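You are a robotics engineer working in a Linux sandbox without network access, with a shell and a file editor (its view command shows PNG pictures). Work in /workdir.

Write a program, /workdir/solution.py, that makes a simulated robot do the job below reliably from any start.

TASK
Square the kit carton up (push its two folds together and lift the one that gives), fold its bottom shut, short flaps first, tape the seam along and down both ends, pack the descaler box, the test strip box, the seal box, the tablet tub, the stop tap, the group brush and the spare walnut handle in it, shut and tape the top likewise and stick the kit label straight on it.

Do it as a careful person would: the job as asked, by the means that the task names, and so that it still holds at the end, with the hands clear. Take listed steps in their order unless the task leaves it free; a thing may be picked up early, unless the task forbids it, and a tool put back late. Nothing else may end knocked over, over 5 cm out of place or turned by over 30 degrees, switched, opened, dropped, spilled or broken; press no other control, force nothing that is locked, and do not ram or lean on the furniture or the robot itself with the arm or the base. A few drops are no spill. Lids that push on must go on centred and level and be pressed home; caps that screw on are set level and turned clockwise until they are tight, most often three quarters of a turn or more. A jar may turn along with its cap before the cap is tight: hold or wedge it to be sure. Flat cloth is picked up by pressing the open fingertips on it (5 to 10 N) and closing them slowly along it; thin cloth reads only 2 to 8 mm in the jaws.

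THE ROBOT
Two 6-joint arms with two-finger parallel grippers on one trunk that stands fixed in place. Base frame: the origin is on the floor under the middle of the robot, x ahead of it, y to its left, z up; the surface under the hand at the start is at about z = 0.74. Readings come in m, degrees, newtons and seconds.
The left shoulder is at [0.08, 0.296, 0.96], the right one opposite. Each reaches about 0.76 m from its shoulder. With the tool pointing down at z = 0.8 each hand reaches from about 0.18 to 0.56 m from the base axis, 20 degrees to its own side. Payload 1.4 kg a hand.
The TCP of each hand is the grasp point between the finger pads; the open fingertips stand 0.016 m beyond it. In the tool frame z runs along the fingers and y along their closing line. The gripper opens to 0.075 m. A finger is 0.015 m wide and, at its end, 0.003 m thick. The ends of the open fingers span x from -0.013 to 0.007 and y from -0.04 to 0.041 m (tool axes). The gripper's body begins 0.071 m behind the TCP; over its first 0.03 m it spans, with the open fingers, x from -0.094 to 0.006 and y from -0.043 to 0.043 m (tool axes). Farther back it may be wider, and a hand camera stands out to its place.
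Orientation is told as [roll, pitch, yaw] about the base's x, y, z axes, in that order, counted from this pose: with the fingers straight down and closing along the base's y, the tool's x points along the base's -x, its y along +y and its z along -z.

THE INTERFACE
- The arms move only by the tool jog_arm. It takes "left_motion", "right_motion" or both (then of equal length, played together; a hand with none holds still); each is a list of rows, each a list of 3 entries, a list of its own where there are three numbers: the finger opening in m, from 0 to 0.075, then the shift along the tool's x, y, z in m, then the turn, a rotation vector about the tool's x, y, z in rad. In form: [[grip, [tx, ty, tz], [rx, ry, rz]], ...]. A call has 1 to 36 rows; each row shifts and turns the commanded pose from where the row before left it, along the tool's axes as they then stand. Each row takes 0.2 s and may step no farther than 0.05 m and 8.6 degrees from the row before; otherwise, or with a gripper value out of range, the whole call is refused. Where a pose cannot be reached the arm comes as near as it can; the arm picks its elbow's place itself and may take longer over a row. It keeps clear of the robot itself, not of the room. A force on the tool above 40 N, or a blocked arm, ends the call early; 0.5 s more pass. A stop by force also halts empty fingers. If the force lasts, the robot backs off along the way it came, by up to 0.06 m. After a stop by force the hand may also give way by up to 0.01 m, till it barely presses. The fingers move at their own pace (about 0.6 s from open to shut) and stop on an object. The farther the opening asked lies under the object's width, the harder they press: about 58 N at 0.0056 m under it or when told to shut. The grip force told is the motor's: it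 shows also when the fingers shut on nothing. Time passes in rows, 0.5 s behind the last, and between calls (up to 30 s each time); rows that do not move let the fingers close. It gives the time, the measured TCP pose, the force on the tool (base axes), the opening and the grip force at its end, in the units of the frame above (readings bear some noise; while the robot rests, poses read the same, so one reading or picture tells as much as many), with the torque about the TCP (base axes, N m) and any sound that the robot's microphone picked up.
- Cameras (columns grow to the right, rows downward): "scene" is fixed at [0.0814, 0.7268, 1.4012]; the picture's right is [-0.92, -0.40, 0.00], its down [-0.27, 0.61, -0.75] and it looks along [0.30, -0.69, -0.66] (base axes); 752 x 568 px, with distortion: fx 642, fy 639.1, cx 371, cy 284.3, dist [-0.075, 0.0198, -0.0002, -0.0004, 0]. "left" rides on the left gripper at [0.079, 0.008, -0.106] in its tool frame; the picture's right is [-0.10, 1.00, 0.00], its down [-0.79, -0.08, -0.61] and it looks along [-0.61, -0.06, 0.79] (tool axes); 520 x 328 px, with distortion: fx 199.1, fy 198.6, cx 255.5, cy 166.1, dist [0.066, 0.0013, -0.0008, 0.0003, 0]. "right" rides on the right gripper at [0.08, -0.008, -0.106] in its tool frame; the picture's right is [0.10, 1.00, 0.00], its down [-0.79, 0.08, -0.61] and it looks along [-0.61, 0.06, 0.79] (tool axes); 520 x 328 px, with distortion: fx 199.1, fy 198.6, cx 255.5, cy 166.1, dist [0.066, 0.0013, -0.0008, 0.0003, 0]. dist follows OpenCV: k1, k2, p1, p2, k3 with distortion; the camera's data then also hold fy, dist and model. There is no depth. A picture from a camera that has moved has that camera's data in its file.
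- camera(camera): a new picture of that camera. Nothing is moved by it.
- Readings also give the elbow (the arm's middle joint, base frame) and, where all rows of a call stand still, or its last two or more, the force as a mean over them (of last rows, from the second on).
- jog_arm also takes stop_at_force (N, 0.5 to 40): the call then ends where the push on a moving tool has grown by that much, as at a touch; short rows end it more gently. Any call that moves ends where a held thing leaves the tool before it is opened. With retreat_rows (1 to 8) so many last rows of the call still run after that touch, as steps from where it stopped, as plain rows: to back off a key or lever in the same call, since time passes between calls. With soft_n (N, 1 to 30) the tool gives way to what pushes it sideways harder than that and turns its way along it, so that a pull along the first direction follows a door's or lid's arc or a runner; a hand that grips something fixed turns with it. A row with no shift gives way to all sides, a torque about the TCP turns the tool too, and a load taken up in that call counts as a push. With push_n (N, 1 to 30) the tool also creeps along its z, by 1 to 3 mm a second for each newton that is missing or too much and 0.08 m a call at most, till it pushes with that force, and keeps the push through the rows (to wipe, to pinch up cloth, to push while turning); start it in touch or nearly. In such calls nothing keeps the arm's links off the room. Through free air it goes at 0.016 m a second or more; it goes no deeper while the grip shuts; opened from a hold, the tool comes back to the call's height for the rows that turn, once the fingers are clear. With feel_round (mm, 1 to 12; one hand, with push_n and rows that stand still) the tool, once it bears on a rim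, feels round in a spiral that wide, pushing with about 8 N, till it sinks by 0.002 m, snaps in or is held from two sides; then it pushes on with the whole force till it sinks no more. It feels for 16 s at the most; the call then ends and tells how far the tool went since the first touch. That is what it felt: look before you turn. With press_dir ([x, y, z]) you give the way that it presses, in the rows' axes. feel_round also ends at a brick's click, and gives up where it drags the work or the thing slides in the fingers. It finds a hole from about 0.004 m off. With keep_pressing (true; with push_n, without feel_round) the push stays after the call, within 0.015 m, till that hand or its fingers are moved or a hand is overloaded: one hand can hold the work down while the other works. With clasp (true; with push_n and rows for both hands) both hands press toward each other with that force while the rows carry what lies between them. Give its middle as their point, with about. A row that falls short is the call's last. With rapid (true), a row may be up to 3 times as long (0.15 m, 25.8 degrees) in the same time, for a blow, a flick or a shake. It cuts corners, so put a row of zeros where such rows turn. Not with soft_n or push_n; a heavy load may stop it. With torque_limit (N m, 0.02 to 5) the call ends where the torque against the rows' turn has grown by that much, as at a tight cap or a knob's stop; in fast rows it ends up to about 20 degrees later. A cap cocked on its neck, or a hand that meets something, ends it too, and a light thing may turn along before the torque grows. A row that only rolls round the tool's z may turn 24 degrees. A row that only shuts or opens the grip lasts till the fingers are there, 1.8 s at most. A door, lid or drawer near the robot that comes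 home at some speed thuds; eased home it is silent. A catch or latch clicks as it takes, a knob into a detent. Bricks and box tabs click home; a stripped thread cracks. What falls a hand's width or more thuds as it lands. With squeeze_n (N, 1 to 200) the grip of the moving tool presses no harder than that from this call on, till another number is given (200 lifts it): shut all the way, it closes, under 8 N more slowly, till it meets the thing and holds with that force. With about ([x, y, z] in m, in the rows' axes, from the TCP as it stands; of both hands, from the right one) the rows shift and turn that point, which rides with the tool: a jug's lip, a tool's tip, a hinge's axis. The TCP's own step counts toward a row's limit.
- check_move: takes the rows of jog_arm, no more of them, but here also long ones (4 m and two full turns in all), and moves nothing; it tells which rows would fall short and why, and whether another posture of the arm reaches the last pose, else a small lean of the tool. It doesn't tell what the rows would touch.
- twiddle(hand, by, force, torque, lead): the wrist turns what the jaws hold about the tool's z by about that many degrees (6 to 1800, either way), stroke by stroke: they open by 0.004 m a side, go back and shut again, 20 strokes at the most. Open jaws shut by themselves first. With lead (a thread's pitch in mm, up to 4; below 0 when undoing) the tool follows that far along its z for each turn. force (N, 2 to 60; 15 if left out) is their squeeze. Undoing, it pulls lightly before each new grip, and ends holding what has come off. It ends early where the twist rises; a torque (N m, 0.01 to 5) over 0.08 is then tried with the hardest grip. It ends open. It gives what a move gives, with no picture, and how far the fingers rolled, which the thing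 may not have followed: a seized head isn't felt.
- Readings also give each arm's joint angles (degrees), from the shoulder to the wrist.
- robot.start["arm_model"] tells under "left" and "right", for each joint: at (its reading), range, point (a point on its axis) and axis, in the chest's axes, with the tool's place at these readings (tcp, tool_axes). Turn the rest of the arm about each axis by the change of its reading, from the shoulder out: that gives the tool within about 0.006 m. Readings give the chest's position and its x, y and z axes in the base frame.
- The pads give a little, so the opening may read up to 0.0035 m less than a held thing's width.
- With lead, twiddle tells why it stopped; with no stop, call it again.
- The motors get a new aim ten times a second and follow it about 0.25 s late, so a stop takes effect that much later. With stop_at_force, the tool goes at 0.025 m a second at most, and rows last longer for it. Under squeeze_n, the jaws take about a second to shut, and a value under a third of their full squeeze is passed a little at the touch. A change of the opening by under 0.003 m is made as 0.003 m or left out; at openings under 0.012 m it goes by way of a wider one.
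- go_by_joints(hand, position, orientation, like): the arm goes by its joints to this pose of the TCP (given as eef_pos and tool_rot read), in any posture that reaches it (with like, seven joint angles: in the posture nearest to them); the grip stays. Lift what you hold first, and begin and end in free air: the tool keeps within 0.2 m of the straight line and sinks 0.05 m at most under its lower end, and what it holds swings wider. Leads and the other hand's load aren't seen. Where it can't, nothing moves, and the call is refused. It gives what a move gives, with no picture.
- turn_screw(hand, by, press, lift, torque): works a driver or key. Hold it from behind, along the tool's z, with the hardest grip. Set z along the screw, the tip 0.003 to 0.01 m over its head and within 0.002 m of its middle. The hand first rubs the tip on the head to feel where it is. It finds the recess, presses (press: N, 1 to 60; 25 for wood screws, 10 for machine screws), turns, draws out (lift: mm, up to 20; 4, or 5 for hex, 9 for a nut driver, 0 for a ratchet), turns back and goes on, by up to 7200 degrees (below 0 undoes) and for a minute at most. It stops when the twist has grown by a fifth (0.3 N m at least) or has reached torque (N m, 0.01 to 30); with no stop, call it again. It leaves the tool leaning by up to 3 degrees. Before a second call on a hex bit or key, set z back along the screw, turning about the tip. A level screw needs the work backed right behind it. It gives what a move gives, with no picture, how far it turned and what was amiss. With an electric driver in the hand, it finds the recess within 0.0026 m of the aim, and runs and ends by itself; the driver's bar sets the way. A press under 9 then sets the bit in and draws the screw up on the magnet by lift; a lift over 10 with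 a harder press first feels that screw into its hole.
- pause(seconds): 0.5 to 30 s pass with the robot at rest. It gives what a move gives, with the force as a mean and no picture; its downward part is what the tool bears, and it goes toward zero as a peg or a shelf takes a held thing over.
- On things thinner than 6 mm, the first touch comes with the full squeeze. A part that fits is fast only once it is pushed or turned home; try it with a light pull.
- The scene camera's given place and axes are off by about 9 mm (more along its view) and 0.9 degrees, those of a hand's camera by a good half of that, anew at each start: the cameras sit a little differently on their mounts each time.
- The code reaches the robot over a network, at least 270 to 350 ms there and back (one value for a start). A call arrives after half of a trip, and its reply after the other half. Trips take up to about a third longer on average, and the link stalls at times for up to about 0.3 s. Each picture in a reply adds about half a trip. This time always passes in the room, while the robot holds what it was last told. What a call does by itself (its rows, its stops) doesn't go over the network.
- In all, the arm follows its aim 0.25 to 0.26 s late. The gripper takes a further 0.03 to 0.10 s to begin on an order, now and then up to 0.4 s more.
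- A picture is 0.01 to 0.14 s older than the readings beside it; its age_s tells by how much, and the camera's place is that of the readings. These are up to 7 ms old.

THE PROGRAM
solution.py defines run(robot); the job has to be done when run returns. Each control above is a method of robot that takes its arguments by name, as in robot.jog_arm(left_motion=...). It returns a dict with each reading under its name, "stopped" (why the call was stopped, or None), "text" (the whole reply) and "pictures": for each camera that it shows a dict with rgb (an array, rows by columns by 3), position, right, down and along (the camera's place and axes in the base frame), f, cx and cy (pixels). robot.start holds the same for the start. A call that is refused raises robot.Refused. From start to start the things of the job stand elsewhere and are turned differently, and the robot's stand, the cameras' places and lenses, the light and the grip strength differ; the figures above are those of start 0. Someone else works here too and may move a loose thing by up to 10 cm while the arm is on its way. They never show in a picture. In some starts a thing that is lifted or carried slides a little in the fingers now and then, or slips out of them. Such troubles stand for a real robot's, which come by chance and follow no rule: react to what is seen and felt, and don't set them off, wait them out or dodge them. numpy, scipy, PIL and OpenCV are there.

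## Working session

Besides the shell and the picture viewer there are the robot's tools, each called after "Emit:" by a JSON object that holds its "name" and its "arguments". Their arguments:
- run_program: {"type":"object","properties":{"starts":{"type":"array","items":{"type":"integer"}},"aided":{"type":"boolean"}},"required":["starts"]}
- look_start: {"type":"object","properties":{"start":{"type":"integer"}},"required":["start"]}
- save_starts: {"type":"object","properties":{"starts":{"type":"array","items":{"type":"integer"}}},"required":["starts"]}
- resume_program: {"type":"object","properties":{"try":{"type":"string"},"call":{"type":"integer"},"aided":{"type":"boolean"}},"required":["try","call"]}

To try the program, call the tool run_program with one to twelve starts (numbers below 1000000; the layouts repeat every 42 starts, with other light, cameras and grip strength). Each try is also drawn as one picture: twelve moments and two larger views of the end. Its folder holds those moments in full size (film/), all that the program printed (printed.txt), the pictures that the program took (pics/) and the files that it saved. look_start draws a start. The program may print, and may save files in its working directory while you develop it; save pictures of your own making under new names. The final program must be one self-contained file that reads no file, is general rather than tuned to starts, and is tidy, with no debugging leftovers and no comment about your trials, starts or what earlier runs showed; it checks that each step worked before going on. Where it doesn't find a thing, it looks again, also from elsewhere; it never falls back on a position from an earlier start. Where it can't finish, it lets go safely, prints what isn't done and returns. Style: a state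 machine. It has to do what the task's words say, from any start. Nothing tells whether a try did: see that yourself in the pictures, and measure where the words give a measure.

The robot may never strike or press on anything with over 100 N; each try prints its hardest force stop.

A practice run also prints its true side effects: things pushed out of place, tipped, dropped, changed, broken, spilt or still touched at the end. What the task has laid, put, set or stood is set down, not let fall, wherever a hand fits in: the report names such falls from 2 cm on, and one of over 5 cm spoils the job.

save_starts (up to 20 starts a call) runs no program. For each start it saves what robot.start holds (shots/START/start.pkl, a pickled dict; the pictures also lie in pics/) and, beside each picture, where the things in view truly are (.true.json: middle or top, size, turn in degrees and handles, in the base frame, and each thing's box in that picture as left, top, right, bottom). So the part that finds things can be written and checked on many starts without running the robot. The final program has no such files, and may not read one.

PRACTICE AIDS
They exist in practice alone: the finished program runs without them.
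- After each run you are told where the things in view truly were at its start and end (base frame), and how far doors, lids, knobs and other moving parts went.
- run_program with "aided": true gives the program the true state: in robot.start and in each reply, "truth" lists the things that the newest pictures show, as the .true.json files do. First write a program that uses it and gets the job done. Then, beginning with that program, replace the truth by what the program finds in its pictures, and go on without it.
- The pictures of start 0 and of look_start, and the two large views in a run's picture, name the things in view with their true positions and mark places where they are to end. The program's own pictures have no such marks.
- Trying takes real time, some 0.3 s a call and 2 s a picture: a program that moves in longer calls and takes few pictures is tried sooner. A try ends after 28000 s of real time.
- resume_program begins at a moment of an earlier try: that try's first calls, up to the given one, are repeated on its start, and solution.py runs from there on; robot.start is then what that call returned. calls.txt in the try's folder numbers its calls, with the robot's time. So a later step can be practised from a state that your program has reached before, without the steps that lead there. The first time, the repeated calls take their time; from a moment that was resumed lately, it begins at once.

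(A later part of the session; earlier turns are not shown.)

```bash
cd /workdir && cat src/job.py
```

```text
# ---------------------------------------------------------------- the job, state by state

def rim(obstacle):
    """Points round a block's foot."""
    middle, axes, half = obstacle
    line = np.linspace(-1, 1, 30)
    return middle + np.array([point for k in line for point in ((k, -1, 0), (k, 1, 0), (-1, k, 0), (1, k, 0))]) * half @ axes.T


def gap_between(obstacle, things):
    return min(distance_to(rim(obstacle), thing.block()).min() for thing in things)


class Job(Labeller):
    """Each state does a step, checks it and names the next state."""

    MOST_VISITS = {"pack": 30, "recover": 10, "place_flat": 12, "turn_over": 9, "take_gun": 10}
    AFTER_TROUBLE = {"loosen": "place_flat", "square": "place_flat", "stand_up": "place_flat",
                     "tape_seam": "check_tape", "lay_gun": "check_tape", "stick_label": "take_label"}

    def __init__(self, robot):
        super().__init__(robot)
        self.to_do = ["square the carton", "fold and tape the bottom", "pack the items", "fold and tape the top",
                      "stick the label straight on", "put the tape gun back"]
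        self.visits = Counter()
        self.bench = self.keep_out = self.gun_home = self.interrupted = None

    def work(self, state):
        """Runs the states to their end; returns False if one of them has been tried too often."""
        self.visits.clear()
        while state is not None:
            name = state.__name__
            self.visits[name] += 1
            if self.visits[name] > self.MOST_VISITS.get(name, 6):
                return False
            state = self.step(state)
        return True

    def step(self, state):
        try:
            return state()
        except Exception as trouble:
            print(f"Trouble in {state.__name__}: {trouble}")
            if state != self.recover:
                self.interrupted = state.__name__
            return self.recover

    def done(self, part):
        if part in self.to_do:
            self.to_do.remove(part)
            self.visits.clear()

    # ------------------------------------------------ getting ready

    def survey(self):
        pictures = self.calibrate()
        carton, fit = flat_carton(pictures, self.on_the_table)
        if fit.agreement < 0.8:
            raise Trouble("the carton was not found")
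        self.seek(self.leaflet, self.label, self.gun, *self.items, pictures=pictures)
        self.carton = carton
        self.plan_bench()
        return self.clear

    def plan_bench(self):
        """Chooses where to square the carton, and marks the parts of the table that the work needs."""
        def paths(flat):
            clasps = self.roll_plan(replace(flat, skew=90.0), 0.38)[0][:9:4]
            return {self.left: [pin_pose(flat, 0.03, 0.02), stop_pose(flat, 0.018)] + [clasp_pose(self.left, *at) for at in clasps],
                    self.right: [fork_pose(flat, skew, 0.01)[0] for skew in (2, 136)] + [clasp_pose(self.right, *at) for at in clasps]}
        places = [Carton(on_table(place), place[2]) for place in
                  product(np.arange(0.39, 0.48, 0.01), np.arange(-0.02, 0.15, 0.02), (-90, -96, -102))]
        places = [flat for flat in places if self.on_the_table(pin_pose(flat, 0.02, 0).tip)
                  and gap_between(flat.block(), (self.label, self.leaflet)) > 0.012]
        self.bench, _ = self.easiest(places, paths, lambda flat: abs(flat.at[1]) / 8 + abs(flat.at[0] - 0.43) / 8 - (flat.yaw + 90) / 2000,
                                     without=["carton", self.gun, *self.items])
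        self.keep_out = [grown(flat.block(), 0.02) for flat in (self.carton, self.detour(), self.bench)]
        self.keep_out += [block(self.bench.at - 0.015 * X, 0, (0.14, 0.84, 0.1)), block(vec(0.39, 0), 0, (0.19, 0.82, 0.1)),
                          block(vec(0.41, 0), 0, (0.36, 0.4, 0.1))]

    def detour(self):
        """A place short of the bench by way of which the flat carton gets past the label's feeder."""
        def squeeze(via):
            gaps = [gap_between(flat.block(), (self.label, self.leaflet)) for flat in self.carton.way_to(via, self.bench)]
            return np.maximum(0.015 - vec(*gaps), 0).sum() + norm(via.at - self.bench.at) / 50
        return min((replace(self.bench, at=self.bench.at - back * X) for back in np.arange(0, 0.13, 0.03)), key=squeeze)

    def clear(self):
        if self.gun_home is None:
            self.stow_gun()
        self.put_aside(self.keep_out)
        return self.place_flat

    def gun_rests(self):
        """Places out of the way where the tape gun lies ready to be taken up for use."""
        gun, best = self.gun, self.right.arm.base + 0.42 * heading(-45)
        places = sorted(self.free_places(gun, np.arange(0.24, 0.47, 0.02), np.arange(-0.68, -0.45, 0.02), range(20, 71, 10), self.keep_out),
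                        key=lambda place: norm((place[0] - best)[:2]) + abs(place[1] - 40) / 300)
        return [place for place in places if self.grasp_ease(self.right, gun, gun_grasp(gun), *place) > 0.02]

    def plain_gun_grasps(self):
        """Grasps with the camera behind the gun. Those that lean over its roll hold the handle higher up."""
        gun = self.gun
        grasps = [grasp_of(gun, 180, lean, slide=-0.015 - 0.008 * (lean > 0)) for lean in (-15, -5, -25, 8, 13, 18)]
        grasps = [Grasp(grasp.pose + 0.011 * (grasp.pose.R[0, 2] < 0) * Z, 0.06) for grasp in grasps]
        return [grasp for grasp in grasps if self.grasp_ease(self.right, gun, grasp, gun.at, gun.yaw) > 0.005]

    def stow_gun(self):
        if not self.carry(self.right, self.gun, self.gun_rests(), self.plain_gun_grasps):
            raise Trouble("no place for the tape gun")
        self.gun_home = self.gun_home or self.right.taken_from

    # ------------------------------------------------ squaring the carton

    def place_flat(self):
        self.see_carton()
        carton, bench = self.carton, self.bench
        if carton.standing:
            return self.fold_short_flaps
        if carton.skew > 15:
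            return self.stand_up if carton.skew > 75 else self.square
        if norm(carton.at - bench.at) < 0.017 and abs(carton.yaw - bench.yaw) < 5:
            return self.loosen
        self.slide(self.detour(), bench)
        return self.place_flat

    def loosen(self):
        if not self.break_open():
            return self.place_flat
        self.carton = replace(self.carton, skew=10.0)
        self.see_carton()
        return self.square

    def square(self):
        self.or_else = [replace(self.carton, skew=skew) for skew in (8.0, 50.0, 92.0)]
        self.push_square()
        self.carton = self.or_else.pop()
        return self.place_flat

    def stand_up(self):
        self.done("square the carton")
        self.roll()
        return self.place_flat

    # ------------------------------------------------ shutting the end that is up

    def spots(self, yaws):
        """The carton, standing square, at free places in the middle of the table."""
        places = product(np.arange(0.36, 0.5, 0.01), np.arange(-0.04, 0.05, 0.02), yaws)
        return [replace(self.carton.moved(x, y, yaw), skew=90.0) for x, y, yaw in places if x > self.edges[0][0] + 0.105
                and gap_between(block(vec(x, y), yaw, (0.25, 0.18, 0)), self.standing_about()) > 0.015]

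    def fold_short_flaps(self):
        def paths(carton):
            return self.each(lambda hand: [short_pinch(hand, carton, 0.04)] + [short_push(hand, carton, fold) for fold in (0, 90, 135)]
                             + [astride(hand, carton, depth, 0.06) for depth in (-0.08, 0.0)])
        if self.carton.folds[1] == 0:
            self.steer(self.easiest(self.spots(range(-75, -49, 5)), paths, lambda spot: -(spot.yaw + 50) / 1000, without=["carton"])[0])
            self.see_carton()
            self.fold_short()
        return self.crease_short_flaps

    def crease_short_flaps(self):
        self.carton = replace(self.carton, skew=90.0)
        self.see_carton()
        self.crease_short()
        return self.bend_long_flaps

    def bend_long_flaps(self):
        """Bends the far long flap, then the near one. One that springs right back has met a short flap."""
        def pinches(carton):
            return {self.left: [long_pinch(carton, side, fold, depth) for side in (1, -1) for fold, depth in ((0, -0.03), (50, 0.03), (27, -0.035))]}
        self.see_carton()
        spots = self.spots(range(-58, -29, 4))
        if self.carton.folds[2] < 15:
            self.bend_long(-1, 48, self.easiest(spots, pinches, lambda spot: norm(spot.at - self.carton.at) / 10, without=["carton"])[0])
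            self.see_carton()
        if self.carton.folds[2] < 15:
            return self.crease_short_flaps
        self.bend_long(1, 52, self.taping_spot(spots))
        return self.press_long_flaps

    def press_long_flaps(self):
        self.see_carton()
        if not self.press_long():
            return self.press_long_flaps
        self.see_carton()
        return self.take_gun

    def take_gun(self):
        gun, rests = self.gun, self.gun_rests()
        if self.grasp_ease(self.right, gun, gun_grasp(gun), gun.at, gun.yaw) < 0.008:
            self.stow_gun()
        if not self.take_up(self.right, gun, gun_grasp(gun)):
            return self.take_gun
        self.right.taken_from = rests[0] if rests else self.right.taken_from
        return self.tape_seam

    def tape_seam(self):
        self.draw_tape()
        return self.lay_gun

    def lay_gun(self):
        self.park(self.left)
        self.set_down(self.right, *self.right.taken_from)
        return self.check_tape

    def check_tape(self):
        pictures = self.see_carton()
        carton = self.carton
        self.carton = replace(carton, folds=(90.0,) * 4)
        if min(carton.folds) > 70 and self.tape_holds(pictures):
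            self.done("fold and tape the top" if carton.shut else "fold and tape the bottom")
            return self.face_carton if carton.shut else self.turn_over
        self.carton = carton
        spot = self.taping_spot(self.spots(range(-58, -29, 4)))
        if norm(carton.at - spot.at) < 0.03 and abs(carton.yaw - spot.yaw - 5) < 8:
            return self.take_gun
        if min(carton.folds) <= 70:
            return self.bend_long_flaps
        self.slide(spot.moved(*spot.at[:2], spot.yaw + 5))
        self.see_carton()
        return self.take_gun

    # ------------------------------------------------ packing

    def turn_over(self):
        """Rolls the carton twice, so that it stands on its taped bottom."""
        def paths(carton):
            return self.each(lambda hand: [clasp_pose(hand, *at) for at in self.roll_plan(carton, 0.38)[0][:13:4]])
        carton = self.carton
        if carton.standing and carton.shut:
            return self.pack
        if self.ease(paths(carton), ["carton"]) < 0.005 or abs(carton.yaw + 90) > 15:
            self.slide(self.easiest(self.spots([-90]), paths, lambda spot: norm(spot.at - carton.at) / 10, without=["carton"])[0])
        else:
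            self.roll()
        self.see_carton()
        return self.turn_over

    def pack(self):
        thing = next((thing for name in SLOTS for thing in self.standing_about() if thing.name == name), None)
        if thing is None:
            self.done("pack the items")
            self.see_carton()
            return self.fold_short_flaps
        self.put_in(thing)
        return self.pack

    # ------------------------------------------------ the label

    def face_carton(self):
        """Turns the shut carton so that the right hand can lay the label along it."""
        def paths(carton):
            ends = [wiping_pose(carton, label_place(carton) + along * carton.along) for along in (-0.055, -0.055, 0.055)]
            return {self.left: ends, self.right: [laying_pose(carton, 0.01), laying_pose(carton, 0.12), steadying_pose(carton)]}
        spot, ease = self.easiest(self.spots([-95]), paths, lambda spot: norm(spot.at - self.carton.at) / 10, without=["carton"])
        if self.ease(paths(self.carton), ["carton"]) > min(0.015, ease - 0.008):
            return self.take_label
        self.slide(spot)
        self.see_carton()
        return self.face_carton

    def take_label(self):
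        if self.right.holds:
            return self.stick_label
        self.park(self.left)
        self.look_for(self.right, self.label)
        return self.stick_label if self.peel_label() else self.take_label

    def stick_label(self):
        self.lay_label()
        return self.rub_label

    def rub_label(self):
        found = self.label_on_top(self.see_carton())
        if found is None:
            return self.take_label
        self.wipe_label(found[0])
        found = self.label_on_top(self.see_carton())
        if found is not None and abs(found[1]) < 6:
            self.done("stick the label straight on")
        return self.return_gun

    # ------------------------------------------------ ending and mending

    def return_gun(self):
        gun = self.gun
        if self.gun_home is not None and (norm(gun.at - self.gun_home[0]) > 0.025 or abs(wrap(gun.yaw - self.gun_home[1])) > 15):
            at, yaw = self.gun_home
            places = [(at + vec(x, y, 0), yaw) for x, y in ((0, 0), (0, -0.015), (0.015, 0), (-0.015, 0), (0, 0.015))]
            if not self.carry(self.right, gun, places, self.plain_gun_grasps):
                raise Trouble("no way to put the tape gun back")
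            self.look_for(self.right, gun)
            return self.return_gun
        self.done("put the tape gun back")
        return self.withdraw

    def withdraw(self):
        self.park(self.left, self.right)
        return None

    def free_hands(self):
        """Backs the hands off from what they touch, sets down what they carry and finds what they have lost."""
        lost = []
        for hand in self.hands.values():
            hand.restart()
            if hand.holds and hand.holds[0] is not self.label and not hand.holds[0].fills(hand.gap):
                lost.append(hand.holds[0])
                hand.holds, hand.held, hand.load = None, NO_BALLS, (0.0, np.zeros(3))
            if not hand.holds:
                self.set_grip(hand, min(hand.gap + 0.02, OPEN))
            if self.room(hand, hand.q)[0] < 0.02:
                self.move(hand, hand.aim.ahead(-0.03) + 0.03 * Z, step=0.01)
        for hand in self.hands.values():
            if hand.holds and hand.holds[0] is not self.label:
                self.make_way(hand)
                self.set_down(hand, *hand.taken_from)
        self.seek(*lost)

    def recover(self):
        """After a step has gone wrong, sees how things stand and takes the work up again."""
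        self.free_hands()
        if self.carton is not None:
            self.see_carton()
        return getattr(self, self.AFTER_TROUBLE.get(self.interrupted, self.interrupted))

    def give_up(self):
        self.free_hands()
        return self.return_gun


def run(robot):
    job = Job(robot)
    if not job.work(job.survey):
        job.work(job.give_up)
    if job.to_do:
        print("Not done: " + ", ".join(job.to_do))
```

```bash
cd /workdir && cat src/fold.py
```

```text
# ---------------------------------------------------------------- squaring, turning and folding the carton

ASIDE = 0.047


def flap_axes(inward, edge, lean_in, lean_along):
    """The tool across a flap, fingers down; they lean to point inward and along its edge."""
    return turn(np.cross(inward, Z), lean_in) @ turn(np.cross(edge, Z), lean_along) @ tool_axes(-Z, -edge)


def on_flap(carton, inward, fold, radius, outside=0.0):
    """The point on an upper flap's middle line at this radius from its hinge, and the way it moves in folding."""
    short = abs(inward @ carton.along) > 0.7
    hinge = carton.middle + (SHORT_HINGE if short else LONG_HINGE) * Z - ((LENGTH if short else WIDTH) + BOARD) / 2 * inward
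    way = cos(fold) * inward - sin(fold) * Z
    return hinge + radius * (cos(fold) * Z + sin(fold) * inward) - outside * way, way


def press_pose(hand, point):
    """Shut fingers that stand on a point. The farther and higher it is, the more they lean."""
    reach = point - hand.arm.base
    out = heading(bearing(reach))
    return tip_at(point, tool_axes(-Z + np.interp(norm(reach[:2]) + 0.6 * reach[2], (0.36, 0.52), (0.2, 0.6)) * out, -out))


def fork_pose(carton, skew, depth, aside=0.0):
    """The open right hand with the fold that lifts on its lower finger, `depth` from the tip."""
    u, pitch = carton.along, 68
    slope = lambda degrees: cos(degrees) * u + sin(degrees) * Z
    touch = (carton.at + LENGTH / 2 * u + BOARD * Z - aside * carton.across + WIDTH * slope(skew)
             + BOARD * slope(skew - 90) - depth * slope(max(skew, pitch)))
    fingers = np.interp(skew, (60, 125), (0, 0.4)) * carton.across - slope(pitch)
    return tip_at(touch + OPEN / 2 * slope(pitch + 90), tool_axes(fingers, -carton.across)), touch


def pin_pose(carton, outside, height):
    """The left hand's shut fingers at the near edge, where the lower flap stands out from under the upper one."""
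    u, w = carton.along, carton.across
    return tip_at(carton.at - 0.03 * u - (LONG_HINGE + FLAP + outside) * w + height * Z, tool_axes(-Z + 0.47 * w + 0.27 * u, -u))


def stop_pose(carton, away=0.0, height=0.001):
    """The left hand's shut fingers against the fold that stays down."""
    u = carton.along
    return tip_at(carton.at - (LENGTH / 2 + away) * u + height * Z, tool_axes(-cos(37) * Z + sin(37) * u, -carton.across))


def clasp_pose(hand, point, u, pitch, away=0.0):
    """Shut fingers on a short wall; the point is the middle between both hands."""
    s = hand.arm.side
    lean = turn(-u, pitch) @ np.cross(Z, u)
    return tip_at(point - s * (LENGTH / 2 + BOARD / 2 + away) * u, tool_axes(cos(74) * lean + sin(74) * s * u, s * u))


def short_pinch(hand, carton, raised=0.0):
    """The fingers on both sides of the upright short flap on this hand's side."""
    edge = heading(carton.yaw + carton.skew)
    inward = hand.arm.side * np.cross(edge, Z)
    point = carton.middle + (SHORT_HINGE + FLAP - 0.02 + raised) * Z - hand.arm.side * (LENGTH + BOARD) / 2 * carton.along
    return Pose(point, flap_axes(inward, edge, 0, 20))


def short_push(hand, carton, fold, force=0.0):
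    """The end of the outer finger's pad on a short flap. As the hand sinks, it keeps near the near long flap,
    which then fits in under the camera's arm."""
    inward = hand.arm.side * carton.along
    touch, way = on_flap(carton, inward, fold, 0.06, BOARD / 2)
    touch = touch + 0.002 * inward - np.interp(fold, (0, 45), (0.02, ASIDE)) * carton.across
    R = flap_axes(inward, carton.across, np.interp(fold, (0, 60, 90, 130), (15, 22, 22, 12)), np.interp(fold, (60, 110), (12, 0)))
    gap = np.interp(fold, (70, 105), (0.045, 0.016))
    return tip_at(touch + gap / 2 * np.sign(R[:, 1] @ inward) * R[:, 1], R).opened(gap).pushing(force * way, touch)


def astride(hand, carton, depth, gap, clear=0.0):
    """Open fingers astride a short wall: the outer one so far clear of it, the inner one on its folded flap."""
    inward = hand.arm.side * carton.along
    middle = on_flap(carton, inward, 0, -depth)[0] + ((gap - BOARD) / 2 - clear) * inward - ASIDE * carton.across
    return tip_at(middle, flap_axes(inward, carton.across, 0, np.interp(depth, (-0.05, 0.0), (15, 0)))).opened(gap)


def long_pinch(carton, side, fold, depth=0.03, lead=0.0):
    """The left hand's fingers on both sides of the near (side 1) or far (side -1) long flap."""
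    inward = side * carton.across
    return tip_at(on_flap(carton, inward, fold, FLAP - depth)[0], flap_axes(inward, carton.along, -fold - lead, 25))


def long_push(hand, carton, fold, force=0.0):
    """Shut fingers on a long flap: the left ones on the far flap, the right ones on the near flap."""
    s, u = hand.arm.side, carton.along
    inward = -s * carton.across
    touch, way = on_flap(carton, inward, fold, np.interp(fold, (30, 90), (0.07, 0.064)), BOARD / 2)
    fingers = -Z + 0.4 * inward + 0.9 * u if s > 0 else -Z + 0.7 * inward - 0.4 * u
    return tip_at(touch - s * np.interp(fold, (35, 55, 85), (0.015, 0.025, 0.04)) * u, tool_axes(fingers, -X)).pushing(force * way)


def steps(first, last, size):
    """Even steps from the first value (left out) to the last."""
    return np.linspace(first, last, int(np.ceil(abs(last - first) / size)) + 1)[1:]


class Folder(Carrier):
    """The robot as it works on the carton."""

    def each(self, pose_of):
        return {hand: pose_of(hand) for hand in self.hands.values()}

    def swing_both(self, poses):
        for hand, pose in poses.items():
            self.swing(hand, pose)

    def slide(self, *goals):
        """Presses on the flat or shut carton with both hands and slides it to these places in turn."""
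        start = self.carton
        if start.skew > 45:
            height, ys = start.block()[2][2], (-0.065, -0.04, 0.04, 0.065) if start.standing else (-0.03, 0.03)
            spots = [(vec(-x, y, height), vec(x, -y, height)) for x in (0.095, 0.07) for y in ys]
        else:
            spots = [(vec(a, y, 0.009), vec(a + 0.24, y, 0.01)) for a in (-0.09, -0.03, 0.02) for y in (0.0, -0.08, 0.04)]

        def paths(spot, cartons):
            return {hand: [press_pose(hand, carton.at + turn(Z, carton.yaw) @ point) for carton in cartons]
                    for hand, point in zip(self.hands.values(), spot)}
        spot, _ = self.easiest(spots, lambda spot: paths(spot, (start, start.towards(goals[0], 0.5), *goals)), without=["carton"])
        way = paths(spot, start.way_to(*goals))
        self.swing_both(self.each(lambda hand: (way[hand][0] + 0.035 * Z).opened(0.0)))
        self.settle(self.left, self.right, within=0.003)
        force = (-8.0 if start.shut else -5.0) * Z
        self.both(self.each(lambda hand: way[hand][0].pushing(force)), 6)
        felt = self.each(lambda hand: np.clip((hand.pose.p - hand.aim.p) @ Z, -0.005, 0.003) * Z)
        self.track(self.each(lambda hand: [pose.pushing(force) + felt[hand] for pose in way[hand]]), chunk=5, most=0.9 * norm(force), within=0.004)
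        self.both(self.each(lambda hand: way[hand][-1] + 0.04 * Z), 4)
        self.carton = goals[-1]

    def pin_down(self, outside, height):
        """Lowers the left fingertips at the flat carton's near edge and then presses; returns their height."""
        pose = pin_pose(self.carton, outside, height)
        self.move(self.left, pose, step=0.003)
        self.both({self.left: pose.pushing(0.5 * self.carton.across - 7 * Z)}, 4)
        return self.left.pose.tip[2] - TABLE

    def pin(self):
        """Feels for the strip of the lower sheet that stands out and presses on it; returns its felt height."""
        carton, left = self.carton, self.left
        table = self.pin_down(0.016, 0.001)
        inside, clear = 0.009, 0.0058
        for _ in range(4):
            self.move(left, left.aim.slack(), pin_pose(carton, 0.016, table + 0.02))
            hover = table + clear
            for outside in np.linspace(0.014, -inside, 4):
                self.move(left, pin_pose(carton, outside, hover), step=0.004)
                hover += 0.7 * (TABLE + table + clear - left.pose.tip[2])
            height = self.pin_down(-inside, table + 0.0025)
            if height > table + 0.0055:
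                clear -= 0.001
            elif height < table + 0.0008:
                inside, clear = inside + 0.004, clear + 0.0005
            else:
                return height
        return None

    def break_open(self):
        """Holds the lower sheet down by its edge and pushes the right fold toward the left one, so that it rises.
        Returns whether the hold lasted."""
        carton, left, right = self.carton, self.left, self.right

        def push(skew, share=1.0):
            pose, touch = fork_pose(carton, skew, np.interp(skew, (10, 60), (0.007, 0.018)), 0.04)
            along, up = np.interp(skew, (2, 25, 60), (3.5, 4, 3.8)), np.interp(skew, (2, 25, 60), (1, 0.6, -0.3))
            return pose.pushing(share * (up * Z - along * (carton.along + 0.45 * carton.across)), touch)
        ready = push(2).slack() + 0.015 * carton.along
        self.swing_both({left: pin_pose(carton, 0.016, 0.04).opened(0.0), right: (ready + 0.05 * Z).opened(OPEN)})
        self.settle(left, right, within=0.002)
        self.both({left: pin_pose(carton, 0.016, 0.012), right: ready.pushing(-0.5 * Z)}, 5)
        strip = self.pin()
        holding = lambda: strip is not None and left.pose.tip[2] > TABLE + strip - 0.0013
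        if holding():
            self.move(right, push(2), step=0.008)
            self.play({right: [push(skew) for skew in steps(2, 35, 3)]})
        held = holding()
        if held:
            self.play({right: [push(skew) for skew in steps(35, 60, 3)]})
            self.play({right: [push(skew, np.interp(skew, (15, 60), (0.1, 0.8))) for skew in steps(60, 10, 5)]})
        elif strip is not None:
            self.play({right: [push(skew, 0) for skew in steps(35, 5, 5)]})
        self.move(right, right.aim.slack() + 0.03 * carton.along + 0.01 * Z, right.aim.slack() + 0.03 * carton.along + 0.06 * Z)
        self.move(left, left.pose + 0.003 * Z, pin_pose(carton, 0.005, 0.06), step=0.015)
        return held

    def push_square(self):
        """Pushes the two folds together, and the short walls on past upright, so that they stay square."""
        carton, left, right = self.carton, self.left, self.right
        u, first = carton.along, carton.skew
        along = lambda skew: np.interp(skew, (15, 45, 60, 90, 110, 135), (8, 6.5, 5.5, 3.5, 2, 1))
        down = lambda skew: np.interp(skew, (15, 45, 60, 90, 100, 120, 135), (0, 1.5, 2, 4, 6, 5, 4))
        stop = lambda force: stop_pose(carton).pushing(force * u - 2 * Z)

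        def push(skew, along, down):
            pose, touch = fork_pose(carton, skew, np.interp(skew, (2, 10, 60, 90, 135), (0.008, 0.016, 0.022, 0.024, 0.034)))
            return pose.pushing(-along * u - down * Z, touch)

        def squeeze(skews, share=1.0):
            self.play({left: [stop(share * along(skew)) for skew in skews],
                       right: [push(skew, share * along(skew), share * down(skew)) for skew in skews]})
        ready = push(first, 0, 0) + 0.025 * u
        self.swing_both({left: stop_pose(carton, 0.018, 0.05).opened(0.0), right: (ready + 0.05 * Z).opened(OPEN)})
        self.settle(left, right, within=0.003)
        self.both({left: stop_pose(carton, 0.018, 0.003), right: ready}, 5)
        for force in (2, along(first)):
            self.both({left: stop(force), right: push(first, force, 0)}, 6)
        midway = max(52.0, first + 5)
        squeeze(steps(first, midway, 2.5))
        if norm(left.pose.tip - right.pose.tip) > norm(left.aim.tip - right.aim.tip) + 0.024:
            squeeze(steps(midway, first, 5), 0.2)
            self.both({left: stop_pose(carton, 0.025, 0.05), right: ready + 0.02 * Z})
            return
        squeeze(steps(midway, max(100.0, midway + 3), 2.5))
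        self.move(left, stop_pose(carton, 0.04, 0.04), stop_pose(carton, 0.1, 0.14))
        self.play({right: [push(skew, along(skew), down(skew)) for skew in steps(100, 136, 3)]})
        self.pause(2)
        self.play({right: [push(skew, 0, np.interp(skew, (95, 130), (-3, 2))) for skew in steps(136, 85, 5)]})
        self.move(right, right.aim.slack() + 0.05 * (u + Z))

    def roll_plan(self, carton, x):
        """For rolling the carton away from the robot by a quarter turn: the way of the point between the hands,
        as (point, long axis, pitch), and the carton after it."""
        below = carton.middle[2] - TABLE
        ahead = WIDTH / 2 + BOARD if carton.standing else LONG_HINGE + (BOARD / 2 if carton.shut else FLAP)
        first = carton.middle - 0.035 * carton.across
        way = []
        for angle, lift in [(0, 0), (0, 0.005)] + [(a, 0.012) for a in range(5, 91, 5)] + [(90, 0.006), (90, 0), (90, -0.005)]:
            point = on_table(first + angle / 90 * (vec(x, 0, 0) - first), below * cos(angle) + (ahead + 0.035) * sin(angle) + lift)
            way.append((point, heading(carton.yaw + angle / 90 * (-90 - carton.yaw)), 37 + angle))
        if carton.standing:
            return way, Carton(on_table((x, 0)), -90.0, 90.0, shut=True)
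        return way, Carton(on_table((x, 0)), -90.0, carton.skew, standing=True, shut=carton.shut)

    def roll(self):
        """Clasps the carton by its short walls, off their middle, and lets it turn between the fingertips."""
        def leaving(hand, way):
            point, u, pitch = way[-2]
            return [clasp_pose(hand, point + 0.003 * Z, u, pitch - 5, 0.018), clasp_pose(hand, point + 0.03 * Z, u, pitch - 45, 0.06)]

        def poses(x):
            way = self.roll_plan(self.carton, x)[0]
            return self.each(lambda hand: [clasp_pose(hand, *at) for at in way[10::5]] + leaving(hand, way))
        places = [x for x in np.arange(0.32, 0.45, 0.01) if x > self.edges[0][0] + 0.11]
        x, _ = self.easiest(places, poses, lambda x: abs(x - 0.37) / 50, without=["carton"])
        way, after = self.roll_plan(self.carton, x)
        first, u, pitch = way[0]
        pressing = lambda hand, point, u, pitch: clasp_pose(hand, point, u, pitch).pushing(4 * hand.arm.side * u + 0.5 * Z)
        self.swing_both(self.each(lambda hand: clasp_pose(hand, first + 0.07 * Z, u, pitch + 15, 0.04).opened(0.0)))
        self.both(self.each(lambda hand: clasp_pose(hand, first, u, pitch, 0.025)))
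        self.settle(self.left, self.right, within=0.003)
        self.both(self.each(lambda hand: pressing(hand, *way[0])), 8)
        self.carton, self.or_else = after, [self.carton]
        self.play(self.each(lambda hand: [pressing(hand, *at) for at in way[1:]]))
        self.both(self.each(lambda hand: leaving(hand, way)[0]), 4)
        self.both(self.each(lambda hand: leaving(hand, way)[1]))

    def steer(self, goal):
        """Takes the open carton by both short flaps, squares it and slides it to a new place."""
        start = self.carton
        self.swing_both(self.each(lambda hand: short_pinch(hand, start, 0.06).opened(0.045)))
        self.settle(self.left, self.right, within=0.003)
        self.both(self.each(lambda hand: short_pinch(hand, start)), 4)
        self.play(self.each(lambda hand: [hand.aim.opened(0.0)]), squeeze_n=30)
        gripped = all(hand.gap > 0.001 for hand in self.hands.values())
        if gripped:
            self.track(self.each(lambda hand: [short_pinch(hand, carton) for carton in start.way_to(goal, goal)]), chunk=4, most=6.0, within=0.004)
            self.carton = goal
        self.play(self.each(lambda hand: [hand.aim.opened(0.045)]))
        self.both(self.each(lambda hand: short_pinch(hand, self.carton, 0.06)))
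        if not gripped:
            raise Trouble("the short flaps were not gripped")

    def fold_short(self, farthest=135):
        """Folds both short flaps at once, and well past level, as they spring back."""
        carton = self.carton
        force = lambda fold: np.interp(fold, (0, 15, 90, 135), (1, 5.5, 5.5, 7.5))
        ready = lambda hand: short_push(hand, carton, 0) - 0.012 * hand.arm.side * carton.along
        self.swing_both(self.each(lambda hand: (ready(hand) + 0.055 * Z).opened(0.045)))
        self.settle(self.left, self.right, within=0.003)
        self.both(self.each(ready), 4)
        self.play(self.each(lambda hand: [short_push(hand, carton, fold, force(fold)) for fold in (0, *steps(0, farthest, 5))]))
        self.carton = replace(carton, folds=(0.0, 70.0, 0.0, 70.0))
        self.play(self.each(lambda hand: [short_push(hand, carton, fold) for fold in steps(farthest, 60, 8)]))
        self.both(self.each(lambda hand: astride(hand, carton, -0.055, 0.06, 0.008)))

    def crease_short(self, farthest=152):
        """Squeezes each short flap against its wall so far that it springs back to level."""
        carton, depth = self.carton, 0.032
        self.swing_both(self.each(lambda hand: astride(hand, carton, -0.09, 0.06, 0.008)))
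        self.both(self.each(lambda hand: astride(hand, carton, -0.04, 0.06, 0.008)))
        self.settle(self.left, self.right, within=0.002)
        self.play(self.each(lambda hand: [astride(hand, carton, deep, 0.06, 0.008).pushing(np.interp(deep, (-0.02, 0), (0, -6)) * Z)
                                          for deep in steps(-0.04, depth, 0.008)]))
        self.track(self.each(lambda hand: [astride(hand, carton, depth, gap).pushing(-5 * Z) for gap in (0.05, 0.042, 0.034, 0.034)]),
                   within=0.002, most=5.0, squeeze_n=200)
        hinge = carton.middle[2] + SHORT_HINGE
        gap = lambda hand: BOARD + (hinge - hand.pose.tip[2]) * np.tan(np.radians(180 - farthest))
        self.play(self.each(lambda hand: [astride(hand, carton, depth, gap(hand)).pushing(-5 * Z)] * 2))
        self.play(self.each(lambda hand: [astride(hand, carton, depth, gap, 0.004) for gap in (0.036, 0.05)]
                            + [astride(hand, carton, deep, 0.06, 0.008) for deep in steps(depth, -0.09, 0.02)]))
        self.carton = replace(carton, folds=(carton.folds[0], 90.0, carton.folds[2], 90.0))

    def bend_long(self, side, farthest, goal=None):
        """Pinches a long flap and bends it over; with a goal, then slides the carton there by it."""
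        carton, left = self.carton, self.left
        first = carton.folds[1 - side]
        self.make_way(left)
        self.swing(left, long_pinch(carton, side, first, -0.03).opened(0.04))
        self.settle(left, within=0.003)
        self.move(left, long_pinch(carton, side, first), step=0.015)
        self.set_grip(left, 0.0, squeeze_n=200)
        if left.gap < 0.001:
            self.set_grip(left, 0.04)
            self.move(left, long_pinch(carton, side, first, -0.03))
            raise Trouble("a long flap was not gripped")
        self.play({left: [long_pinch(carton, side, fold, lead=min(fold, 5)).pushing(-5 * Z) for fold in (first, *steps(first, farthest, 5))]})
        rest = 0.55 * farthest
        self.play({left: [long_pinch(carton, side, fold).pushing(-2 * Z) for fold in steps(farthest, rest, 5)]})
        if goal is not None:
            self.track({left: [long_pinch(moved, side, rest) for moved in carton.way_to(goal, goal)]}, within=0.004)
            carton = goal
        self.set_grip(left, 0.035)
        self.move(left, long_pinch(carton, side, rest, -0.035))
        folds = list(carton.folds)
        folds[1 - side] = rest
        self.carton = replace(carton, folds=tuple(folds))

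    def press_long(self):
        """Pushes both long flaps down together; returns whether they went all the way."""
        carton = self.carton
        first = min(carton.folds[0], carton.folds[2]) - 5
        outward = lambda hand: hand.arm.side * carton.across
        self.swing_both(self.each(lambda hand: (long_push(hand, carton, first) + 0.03 * Z + 0.035 * outward(hand)).opened(0.0)))
        self.settle(self.left, self.right, within=0.003)
        self.both(self.each(lambda hand: long_push(hand, carton, first) + 0.012 * outward(hand)))
        force = lambda fold: np.interp(fold - first, (5, 25, 70), (0, 4.5, 6))
        self.track(self.each(lambda hand: [long_push(hand, carton, fold, force(fold)) for fold in steps(first, 90, 4)]), most=6.0, within=0.006)
        down = max(hand.pose.tip[2] for hand in self.hands.values()) < carton.top[2] + 0.014
        self.play(self.each(lambda hand: [long_push(hand, carton, fold) for fold in (80, 70, 60, 50)]))
        self.both(self.each(lambda hand: hand.aim + 0.05 * Z + 0.06 * outward(hand)))
        self.carton = replace(carton, folds=(47.0, carton.folds[1], 47.0, carton.folds[3]))
        return down
```

```bash
cd /workdir && cat src/tape.py src/pack.py src/label.py
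```

```text
# ---------------------------------------------------------------- taping

ROLLER, ROLLER_RADIUS = vec(0.235, -0.033, 0.023), 0.0115      # in the gun's axes, as it sags in the jaws
SEAM_END = LENGTH / 2 + BOARD / 2
TAIL = 0.055


def gun_grasp(gun):
    return replace(grasp_of(gun, 0, 6), gap=0.06)


def seam_axes(carton):
    """The way that the tape is drawn, the side that the right hand is on, and up."""
    return np.array([-carton.along, -carton.across, Z])


def gun_pose(carton, grasp, place, pitch, force=np.zeros(3)):
    """The right hand with the gun's roller at a place in the seam's axes, the handle raised by `pitch`."""
    way, side, _ = axes = seam_axes(carton)
    nose = -cos(pitch) * way - sin(pitch) * Z
    G, roller = np.column_stack([nose, np.cross(side, nose), side]), carton.top + place @ axes
    return Pose(roller + G @ (grasp.pose.p - ROLLER), G @ grasp.pose.R).pushing(force @ axes, roller)


def seam_hold(carton, height=0.0, down=0.0, along=0.0):
    """The left hand's open fingers, one on each long flap."""
    pose = tip_at(carton.top + 0.005 * carton.along + height * Z, flap_axes(carton.across, carton.along, 0, 28))
    return pose.pushing(along * carton.along - down * Z)


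def side_hold(carton, height=0.0, down=0.0, along=0.0):
    """The left hand's fingers on the far long flap, beside the gun's way."""
    u, w = carton.along, carton.across
    pose = tip_at(carton.top - 0.02 * u + 0.06 * w + height * Z, tool_axes(-Z - 0.58 * w + 0.25 * u, -w))
    return pose.pushing(along * u - down * Z)


def tape_shows(pictures, points, normal, across):
    """For each point on a face of the carton: whether most pictures that show it have it darker orange than the
    board on both sides, or else whether none shows it."""
    patches = points[:, None] + vec(-0.008, 0.008, -0.055, -0.04, 0.04, 0.055)[:, None] * across
    votes = np.zeros(len(points))
    for picture in pictures:
        warmth = picture.sample(np.float32(tones(picture) @ (1, -1, 0)), patches)
        seen = (picture.sample(np.float32(showing(picture, "cardboard", "tape", "orange", "walnut", "brass", "black")), patches) > 0.99).all(1)
        taped = warmth[:, :2].mean(1) - np.median(warmth[:, 2:], 1) > 0.08
        votes += seen * (unit(picture.place - points) @ normal > 0.2) * np.where(taped, 1, -0.9)
    return votes >= 0


class Stroke:
    """Leads the gun's roller over the carton. The wrist is soft, so each step makes up for what the last fell short."""

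    def __init__(self, rig):
        self.rig, self.carton, self.grasp = rig, rig.carton, rig.right.holds[1]
        self.lead = np.zeros(3)

    def place(self):
        pose = self.rig.right.pose
        roller = pose.p + pose.R @ self.grasp.pose.R.T @ (ROLLER - self.grasp.pose.p)
        return seam_axes(self.carton) @ (roller - self.carton.top)

    def to(self, along, up, pitch, push=0.0, down=0.0, pressing=None):
        """One step, with a force along the seam and one downward. On the axis `pressing` the carton sets the place."""
        wanted = vec(along, 0, up)
        pose = gun_pose(self.carton, self.grasp, wanted + self.lead, pitch, vec(push, 0, -down))
        self.rig.move(self.rig.right, pose, step=0.012, turn_step=5, carrying=True)
        miss = wanted - self.place()
        if pressing is not None:
            miss[pressing] = -0.8 * self.lead[pressing]
        self.lead = np.clip(self.lead + 0.6 * miss, -0.04, 0.04)
        return self.place()

    def on_top(self, along, up, pitch, push, down):
        """One step on the carton's top; returns the roller's height."""
        height = self.to(along, up, pitch, push, down, pressing=2)[2]
        if height < -0.012:
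            raise Trouble("the roller has slipped off the top")
        return height


class Taper(Folder):
    """The robot with the tape gun."""

    def taping_spot(self, spots):
        """The spot that the carton can be slid to by a flap and where a stroke is easiest. Pressing the flaps turns it a little."""
        wall, grasp = SEAM_END + ROLLER_RADIUS, gun_grasp(self.gun)
        places = ((-wall - 0.04, -TAIL, 106), (-wall, 0.012, 104), (wall - 0.02, 0.012, 34), (wall, -TAIL, 32), (wall + 0.04, -TAIL, 62))

        def paths(spot):
            carton = spot.moved(*spot.at[:2], spot.yaw + 5)
            return {self.left: [seam_hold(carton, 0.08), seam_hold(carton), *[side_hold(carton)] * 3, long_pinch(spot, 1, 29, -0.02),
                                long_push(self.left, spot, 20) + 0.02 * (Z + spot.across)],
                    self.right: [gun_pose(carton, grasp, vec(along, 0, up), pitch) for along, up, pitch in places] + [parked(self.right)] * 2}
        held, self.right.held = self.right.held, balls_of(self.gun, grasp)
        try:
            return self.easiest(spots, paths, lambda spot: norm(spot.at - on_table((0.425, 0.01))) / 5 + abs(spot.yaw + 46) / 700,
                                without=["carton"], touch=0.02)[0]
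        finally:
            self.right.held = held

    def tape_up_the_end(self, stroke):
        """Rolls the tape up the right end and over its edge. The force is eased there, or the roller would leap."""
        carton, left, wall = self.carton, self.left, -SEAM_END - ROLLER_RADIUS
        self.swing(self.right, gun_pose(carton, stroke.grasp, vec(wall - 0.04, 0, -0.04), 106), carrying=True)
        self.swing(left, seam_hold(carton, 0.085).opened(0.06))
        self.settle(left, within=0.003)
        self.move(left, seam_hold(carton, 0.045), seam_hold(carton, 0.02, 6), seam_hold(carton, 0, 14), step=0.008)
        for short in (0.025, 0.025, 0.005):
            stroke.to(wall - short, -TAIL, 106)
        stroke.to(wall, -TAIL, 106, 3, pressing=0)
        self.move(left, seam_hold(carton, 0, 16, 4))
        wall = stroke.to(wall, -TAIL, 106, 7, pressing=0)[0]
        for up in steps(-TAIL, 0.012, 0.0065):
            if stroke.to(wall, up, 106, np.interp(up, (-0.024, -0.008), (7, 2)), pressing=0)[0] > wall + 0.005:
                break
        self.move(left, seam_hold(carton, 0, 16))
        for along in (0.016, *[0.026] * 5):
            if stroke.to(wall + along, 0.008, 102, 1, 1, 2)[0] > wall + 0.023:
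                break
        for along, down in ((0.026, 4), (0.026, 8), (0.032, 9), (0.042, 10)):
            stroke.on_top(wall + along, 0.008, 106 - 280 * along, 2, down)
        return wall + along

    def tape_along(self, stroke, first):
        """Moves the holding hand aside and rolls the tape along the seam; returns the roller's height."""
        carton, left = self.carton, self.left
        self.move(left, left.pose + 0.01 * Z, left.pose + 0.04 * Z - 0.02 * carton.along, step=0.02)
        self.move(left, side_hold(carton, 0.03).opened(0.03), side_hold(carton), side_hold(carton, 0, 14), step=0.015)
        top = stroke.place()[2]
        for along in (*steps(first, 0.095, 0.018), 0.101, 0.107):
            height = stroke.on_top(along, top, np.interp(along, (first, 0.09), (92, 34)), 2, 7)
            top = max(height, top - 0.002)
        return top

    def tape_down_the_end(self, stroke, top):
        """Rolls the tape over the left edge and down that end, and tips the gun so that its blade cuts."""
        carton, left, r = self.carton, self.left, ROLLER_RADIUS
        self.move(left, side_hold(carton, 0, 16, -3))
        for along in steps(0.103, SEAM_END + 0.03, 0.004):
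            if stroke.to(along, top, 32, 1.5, 1, 2)[2] < top - 0.006:
                break
        wall = stroke.place()[0] + 0.002
        for push in (0, 0, -3, -7):
            wall = stroke.to(wall, top - r - 0.008, 32, push, 1, 0)[0]
        for up in steps(top - r - 0.008, top - r - TAIL + 0.008, 0.008):
            stroke.to(wall, up, 32, -7, 2, 0)
        self.heard = ""
        for pitch in (41, 49, 56, 63, 70):
            stroke.to(wall + max(0.0, 0.0314 * cos(112.5 - pitch) - r), up, pitch, -6, pressing=0)
            if "snap" in self.heard:
                break
        self.move(left, side_hold(carton, 0, 16))
        stroke.to(wall + 0.04, up, pitch)
        self.move(left, left.pose + 0.01 * Z, left.pose + 0.05 * Z + 0.03 * carton.across, step=0.02)

    def tape_holds(self, pictures):
        """Looks at both ends of the carton; tells whether tape lies down them and all along the seam."""
        carton, pictures = self.carton, list(pictures)
        u, w = carton.along, carton.across
        for hand in self.hands.values():
            s = hand.arm.side
            poses = [view_of(carton.top - s * SEAM_END * u - 0.02 * Z, distance, bearing(s * u) + aside, elevation, dip=26)
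                     for elevation in (45, 55, 65) for aside in (0, -20, 20, -40, 40) for distance in (0.2, 0.16)]
            best, _ = self.easiest(range(len(poses)), lambda k: {hand: [poses[k]]}, lambda k: k / 1500, gap=OPEN)
            self.swing(hand, poses[best].opened(OPEN))
            self.pause(0.5)
            pictures.append(self.picture(hand))
        seam = tape_shows(pictures, carton.top + np.linspace(-0.11, 0.11, 23)[:, None] * u, Z, w)
        ends = [tape_shows(pictures, carton.top + s * (SEAM_END + BOARD / 2) * u - steps(0.01, 0.038, 0.007)[:, None] * Z, s * u, w)
                for s in (-1, 1)]
        return seam.all() and np.all(ends)

    def draw_tape(self):
        """Holds the long flaps down and draws one strip up the right end, along the seam and down the left end."""
        stroke, self.or_else = Stroke(self), [replace(self.carton, folds=(90.0,) * 4)]
        self.tape_down_the_end(stroke, self.tape_along(stroke, self.tape_up_the_end(stroke)))
        self.carton, self.or_else = self.or_else[0], [self.carton]


# ---------------------------------------------------------------- packing

FLOOR = 2 * BOARD
UPRIGHT = (-4, 1, -9)

# In the order of packing: the shift along the item's own x, the place across the carton and the height of what it
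# rests on. All stay near the middle of the carton's length, since the short flaps dip in at its ends as they are folded.
SLOTS = {"descaler box": (0.0, -0.055, 0.0),
         "test strip box": (0.0, 0.058, 0.0),
         "spare walnut handle": (0.004, 0.02, 0.0),
         "group brush": (-0.013, -0.012, 0.0),
         "seal box": (0.0, 0.052, 0.024),
         "tablet tub": (0.0, -0.05, 0.034),
         "stop tap": (0.0, 0.046, 0.05)}


def slot_of(carton, thing, grasp, flip):
    """An item's place and turn in the carton."""
    shift, aside, base = SLOTS[thing.name]
    yaw = carton.yaw + flip - bearing(grasp.pose.R[:, 0])
    return carton.at + shift * heading(yaw) + aside * carton.across + (FLOOR + base) * Z, yaw


def way_in(carton, thing, grasp, flip, tilt, shoulder):
    """Poses from above the flaps down to an item's slot. The hand is long, so it lies along the carton, and near
    a wall it tilts toward the middle. High up it leans away from the shoulder, to spare the wrist."""
    _, aside, base = SLOTS[thing.name]
    (at, yaw), outward = slot_of(carton, thing, grasp, flip), np.sign(aside) * carton.across
    level, edge, depth = grasp.at(at, yaw), at - thing.width / 2 * outward, carton.block()[2][2] - FLOOR - base

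    def turned(axis, degrees):
        return Pose(edge + turn(axis, degrees) @ (level.p - edge), turn(axis, degrees) @ level.R)
    pose, half = (turned(np.cross(outward, Z), share * tilt) for share in (1, 0.4))
    above = turned(np.cross(at - shoulder, Z), 9) + (depth + 0.024) * Z - 0.6 * aside * carton.across
    return [above, half + (depth - 0.06) * Z - 0.4 * aside * carton.across, pose + 0.04 * Z, pose]


class Packer(Taper):
    """The robot as it puts the items into the open carton."""

    def easiest_way_in(self, thing, grasp):
        """The way to an item's slot, and its margin."""
        way = lambda choice: way_in(self.carton, thing, grasp, *choice, self.left.arm.base)
        choice, ease = self.easiest(list(product((0, 180), range(0, 28, 3))), lambda choice: {self.left: way(choice)},
                                    lambda choice: choice[1] / 2500, without=["opening"], gap=thing.width + 0.004, touch=0.007)
        return way(choice), ease

    def lower_in(self, way):
        """Takes the held item in along this way, lets go of it and comes back out."""
        left, pose = self.left, way[-1]
        self.swing(left, way[0], carrying=True)
        self.settle(left, within=0.003, carrying=True)
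        self.move(left, *way[1:-1], step=0.02, carrying=True)
        self.settle(left, carrying=True)
        self.move(left, pose + 0.012 * Z, step=0.012, carrying=True)
        self.move(left, pose, step=0.004)
        self.let_go(left, left.gap + 0.009)
        self.move(left, way[-2], step=0.015)
        self.move(left, way[1], way[0])

    def put_in(self, thing):
        """Sets an item down in its slot, or else makes it readier for that."""
        left = self.left
        grasps = [grasp for grasp in self.grasps(left, thing, thing.at, thing.yaw, leans=UPRIGHT) if not grasp.twist]
        grasps = grasps[thing.misses % max(len(grasps), 1):]
        ways = ((grasp, *self.easiest_way_in(thing, grasp)) for grasp in grasps)
        grasp, way = next(((grasp, way) for grasp, way, ease in ways if ease > 0.004), (None, None))
        if grasp is None:
            self.move_one([thing], [grown(self.carton.block(), 0.06)], UPRIGHT[:1])
        elif self.take_up(left, thing, grasp):
            self.lower_in(way)


# ---------------------------------------------------------------- the label

LABEL_LENGTH, LABEL_WIDTH, FEEDER_HEIGHT, PINCH = 0.114, 0.076, 0.075, 0.016
FREE_LENGTH = LABEL_LENGTH - PINCH


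def label_pinch(tip, way, pitch):
    """The right hand with one finger over and one under the label's end."""
    return tip_at(tip, tool_axes(cos(pitch) * way - sin(pitch) * Z, np.cross(Z, way)))


def label_place(carton):
    """The middle of the near long flap."""
    return carton.top - 0.043 * carton.across


def laying_pose(carton, height):
    """The right hand so high over the carton that the label bends down to its place."""
    span = FREE_LENGTH - 0.6 * min(height, 0.056) ** 2 / FREE_LENGTH
    return label_pinch(label_place(carton) + (span - LABEL_LENGTH / 2) * carton.along + height * Z, -carton.along, 35)


def wiping_pose(carton, point):
    """The left hand's shut fingers on the label, leaning so that their smooth side touches it."""
    return tip_at(point, tool_axes(carton.along - Z, -carton.across))


def steadying_pose(carton):
    """The right hand's shut fingers on the top's far right corner."""
    u, w = carton.along, carton.across
    return tip_at(carton.top + 0.1 * u + 0.055 * w, tool_axes(-Z - 0.55 * u + 0.3 * w, -w))


class Labeller(Packer):
    """The robot as it sticks the label on."""

    def peel_label(self):
        """Pinches the end that stands out from the feeder and lifts the label off; returns False if it has been moved."""
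        right, label, way = self.right, self.label, heading(self.label.yaw + 90)
        tip = label.at + FEEDER_HEIGHT * Z + (PINCH - LABEL_LENGTH / 2) * way
        lifted = tip + 0.03 * way + 0.085 * Z
        pitch, _ = self.easiest(range(20, 46, 5), lambda pitch: {right: [label_pinch(at, way, pitch) for at in (tip - 0.04 * way, lifted)]},
                                lambda pitch: pitch / 2500, without=[label], gap=0.03)
        pinch = label_pinch(tip, way, pitch)
        self.swing(right, (pinch - 0.045 * way + 0.05 * Z).opened(0.03))
        self.pause(0.5)
        if not replace(label).confirm([self.picture(right), self.picture()]):
            return False
        self.move(right, pinch - 0.035 * way)
        self.settle(right)
        self.move(right, pinch, step=0.01)
        self.settle(right)
        self.set_grip(right, 0.0, squeeze_n=200)
        right.holds = label, None
        self.move(right, label_pinch(lifted, way, pitch), step=0.005)
        self.move(right, right.aim + 0.04 * Z - 0.08 * way, step=0.015)
        return True

    def lay_label(self):
        """Lowers the label's free end on the carton, holds it down with the left hand and lets go of the other end."""
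        carton, left, right = self.carton, self.left, self.right
        press = wiping_pose(carton, label_place(carton) - 0.035 * carton.along)
        self.swing(right, laying_pose(carton, 0.13))
        self.move(right, laying_pose(carton, 0.085))
        self.settle(right)
        self.play({right: [laying_pose(carton, height) for height in steps(0.085, 0.012, 0.005)]})
        self.swing(left, (press + 0.04 * Z).opened(0.0))
        self.settle(left, within=0.003)
        self.move(left, press, press.pushing(-6 * Z), step=0.01)
        self.set_grip(right, 0.012)
        right.holds = None
        self.move(right, right.aim + 0.035 * carton.along, step=0.004)
        self.move(right, right.aim + 0.04 * carton.along + 0.05 * Z)
        self.move(left, press + 0.03 * Z)

    def wipe_label(self, middle):
        """Holds the carton still and rubs the label down, lane by lane from its middle outward."""
        carton, left, right = self.carton, self.left, self.right
        hold, half = steadying_pose(carton), (LABEL_LENGTH / 2 - 0.003) * carton.along
        self.swing_both({right: (hold + 0.03 * Z).opened(0.0), left: wiping_pose(carton, middle + half + 0.03 * Z).opened(0.0)})
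        self.settle(left, right, within=0.003)
        self.move(right, hold, hold.pushing(-7 * Z), hold.pushing(-14 * Z), step=0.01)
        for aside in (0.0, 0.014, -0.014, 0.028, -0.028):
            first, last = (wiping_pose(carton, middle + end + aside * carton.across) for end in (half, -half))
            self.move(left, first + 0.02 * Z, first, first.pushing(-4 * Z), last.pushing(-4 * Z), last + 0.02 * Z, step=0.012)
        self.move(right, hold, hold + 0.04 * Z, step=0.02)

    def label_on_top(self, pictures):
        """The label's middle and its angle to the carton's sides, if the pictures show it on the carton."""
        carton = self.carton
        raised = (carton.top[2] - TABLE - FEEDER_HEIGHT) * Z
        fit = fit_outline(lambda values: [part + raised for part in self.label.placed(values)],
                          (*label_place(carton)[:2], carton.yaw + 90), (0.008, 0.008, 4.0), pictures, ["white"], -0.8)
        if fit.agreement * min(fit.views, 1) < 0.4:
            return None
        return vec(*fit.values[:2], carton.top[2]), wrap(fit.values[2] - carton.yaw, 90)
```

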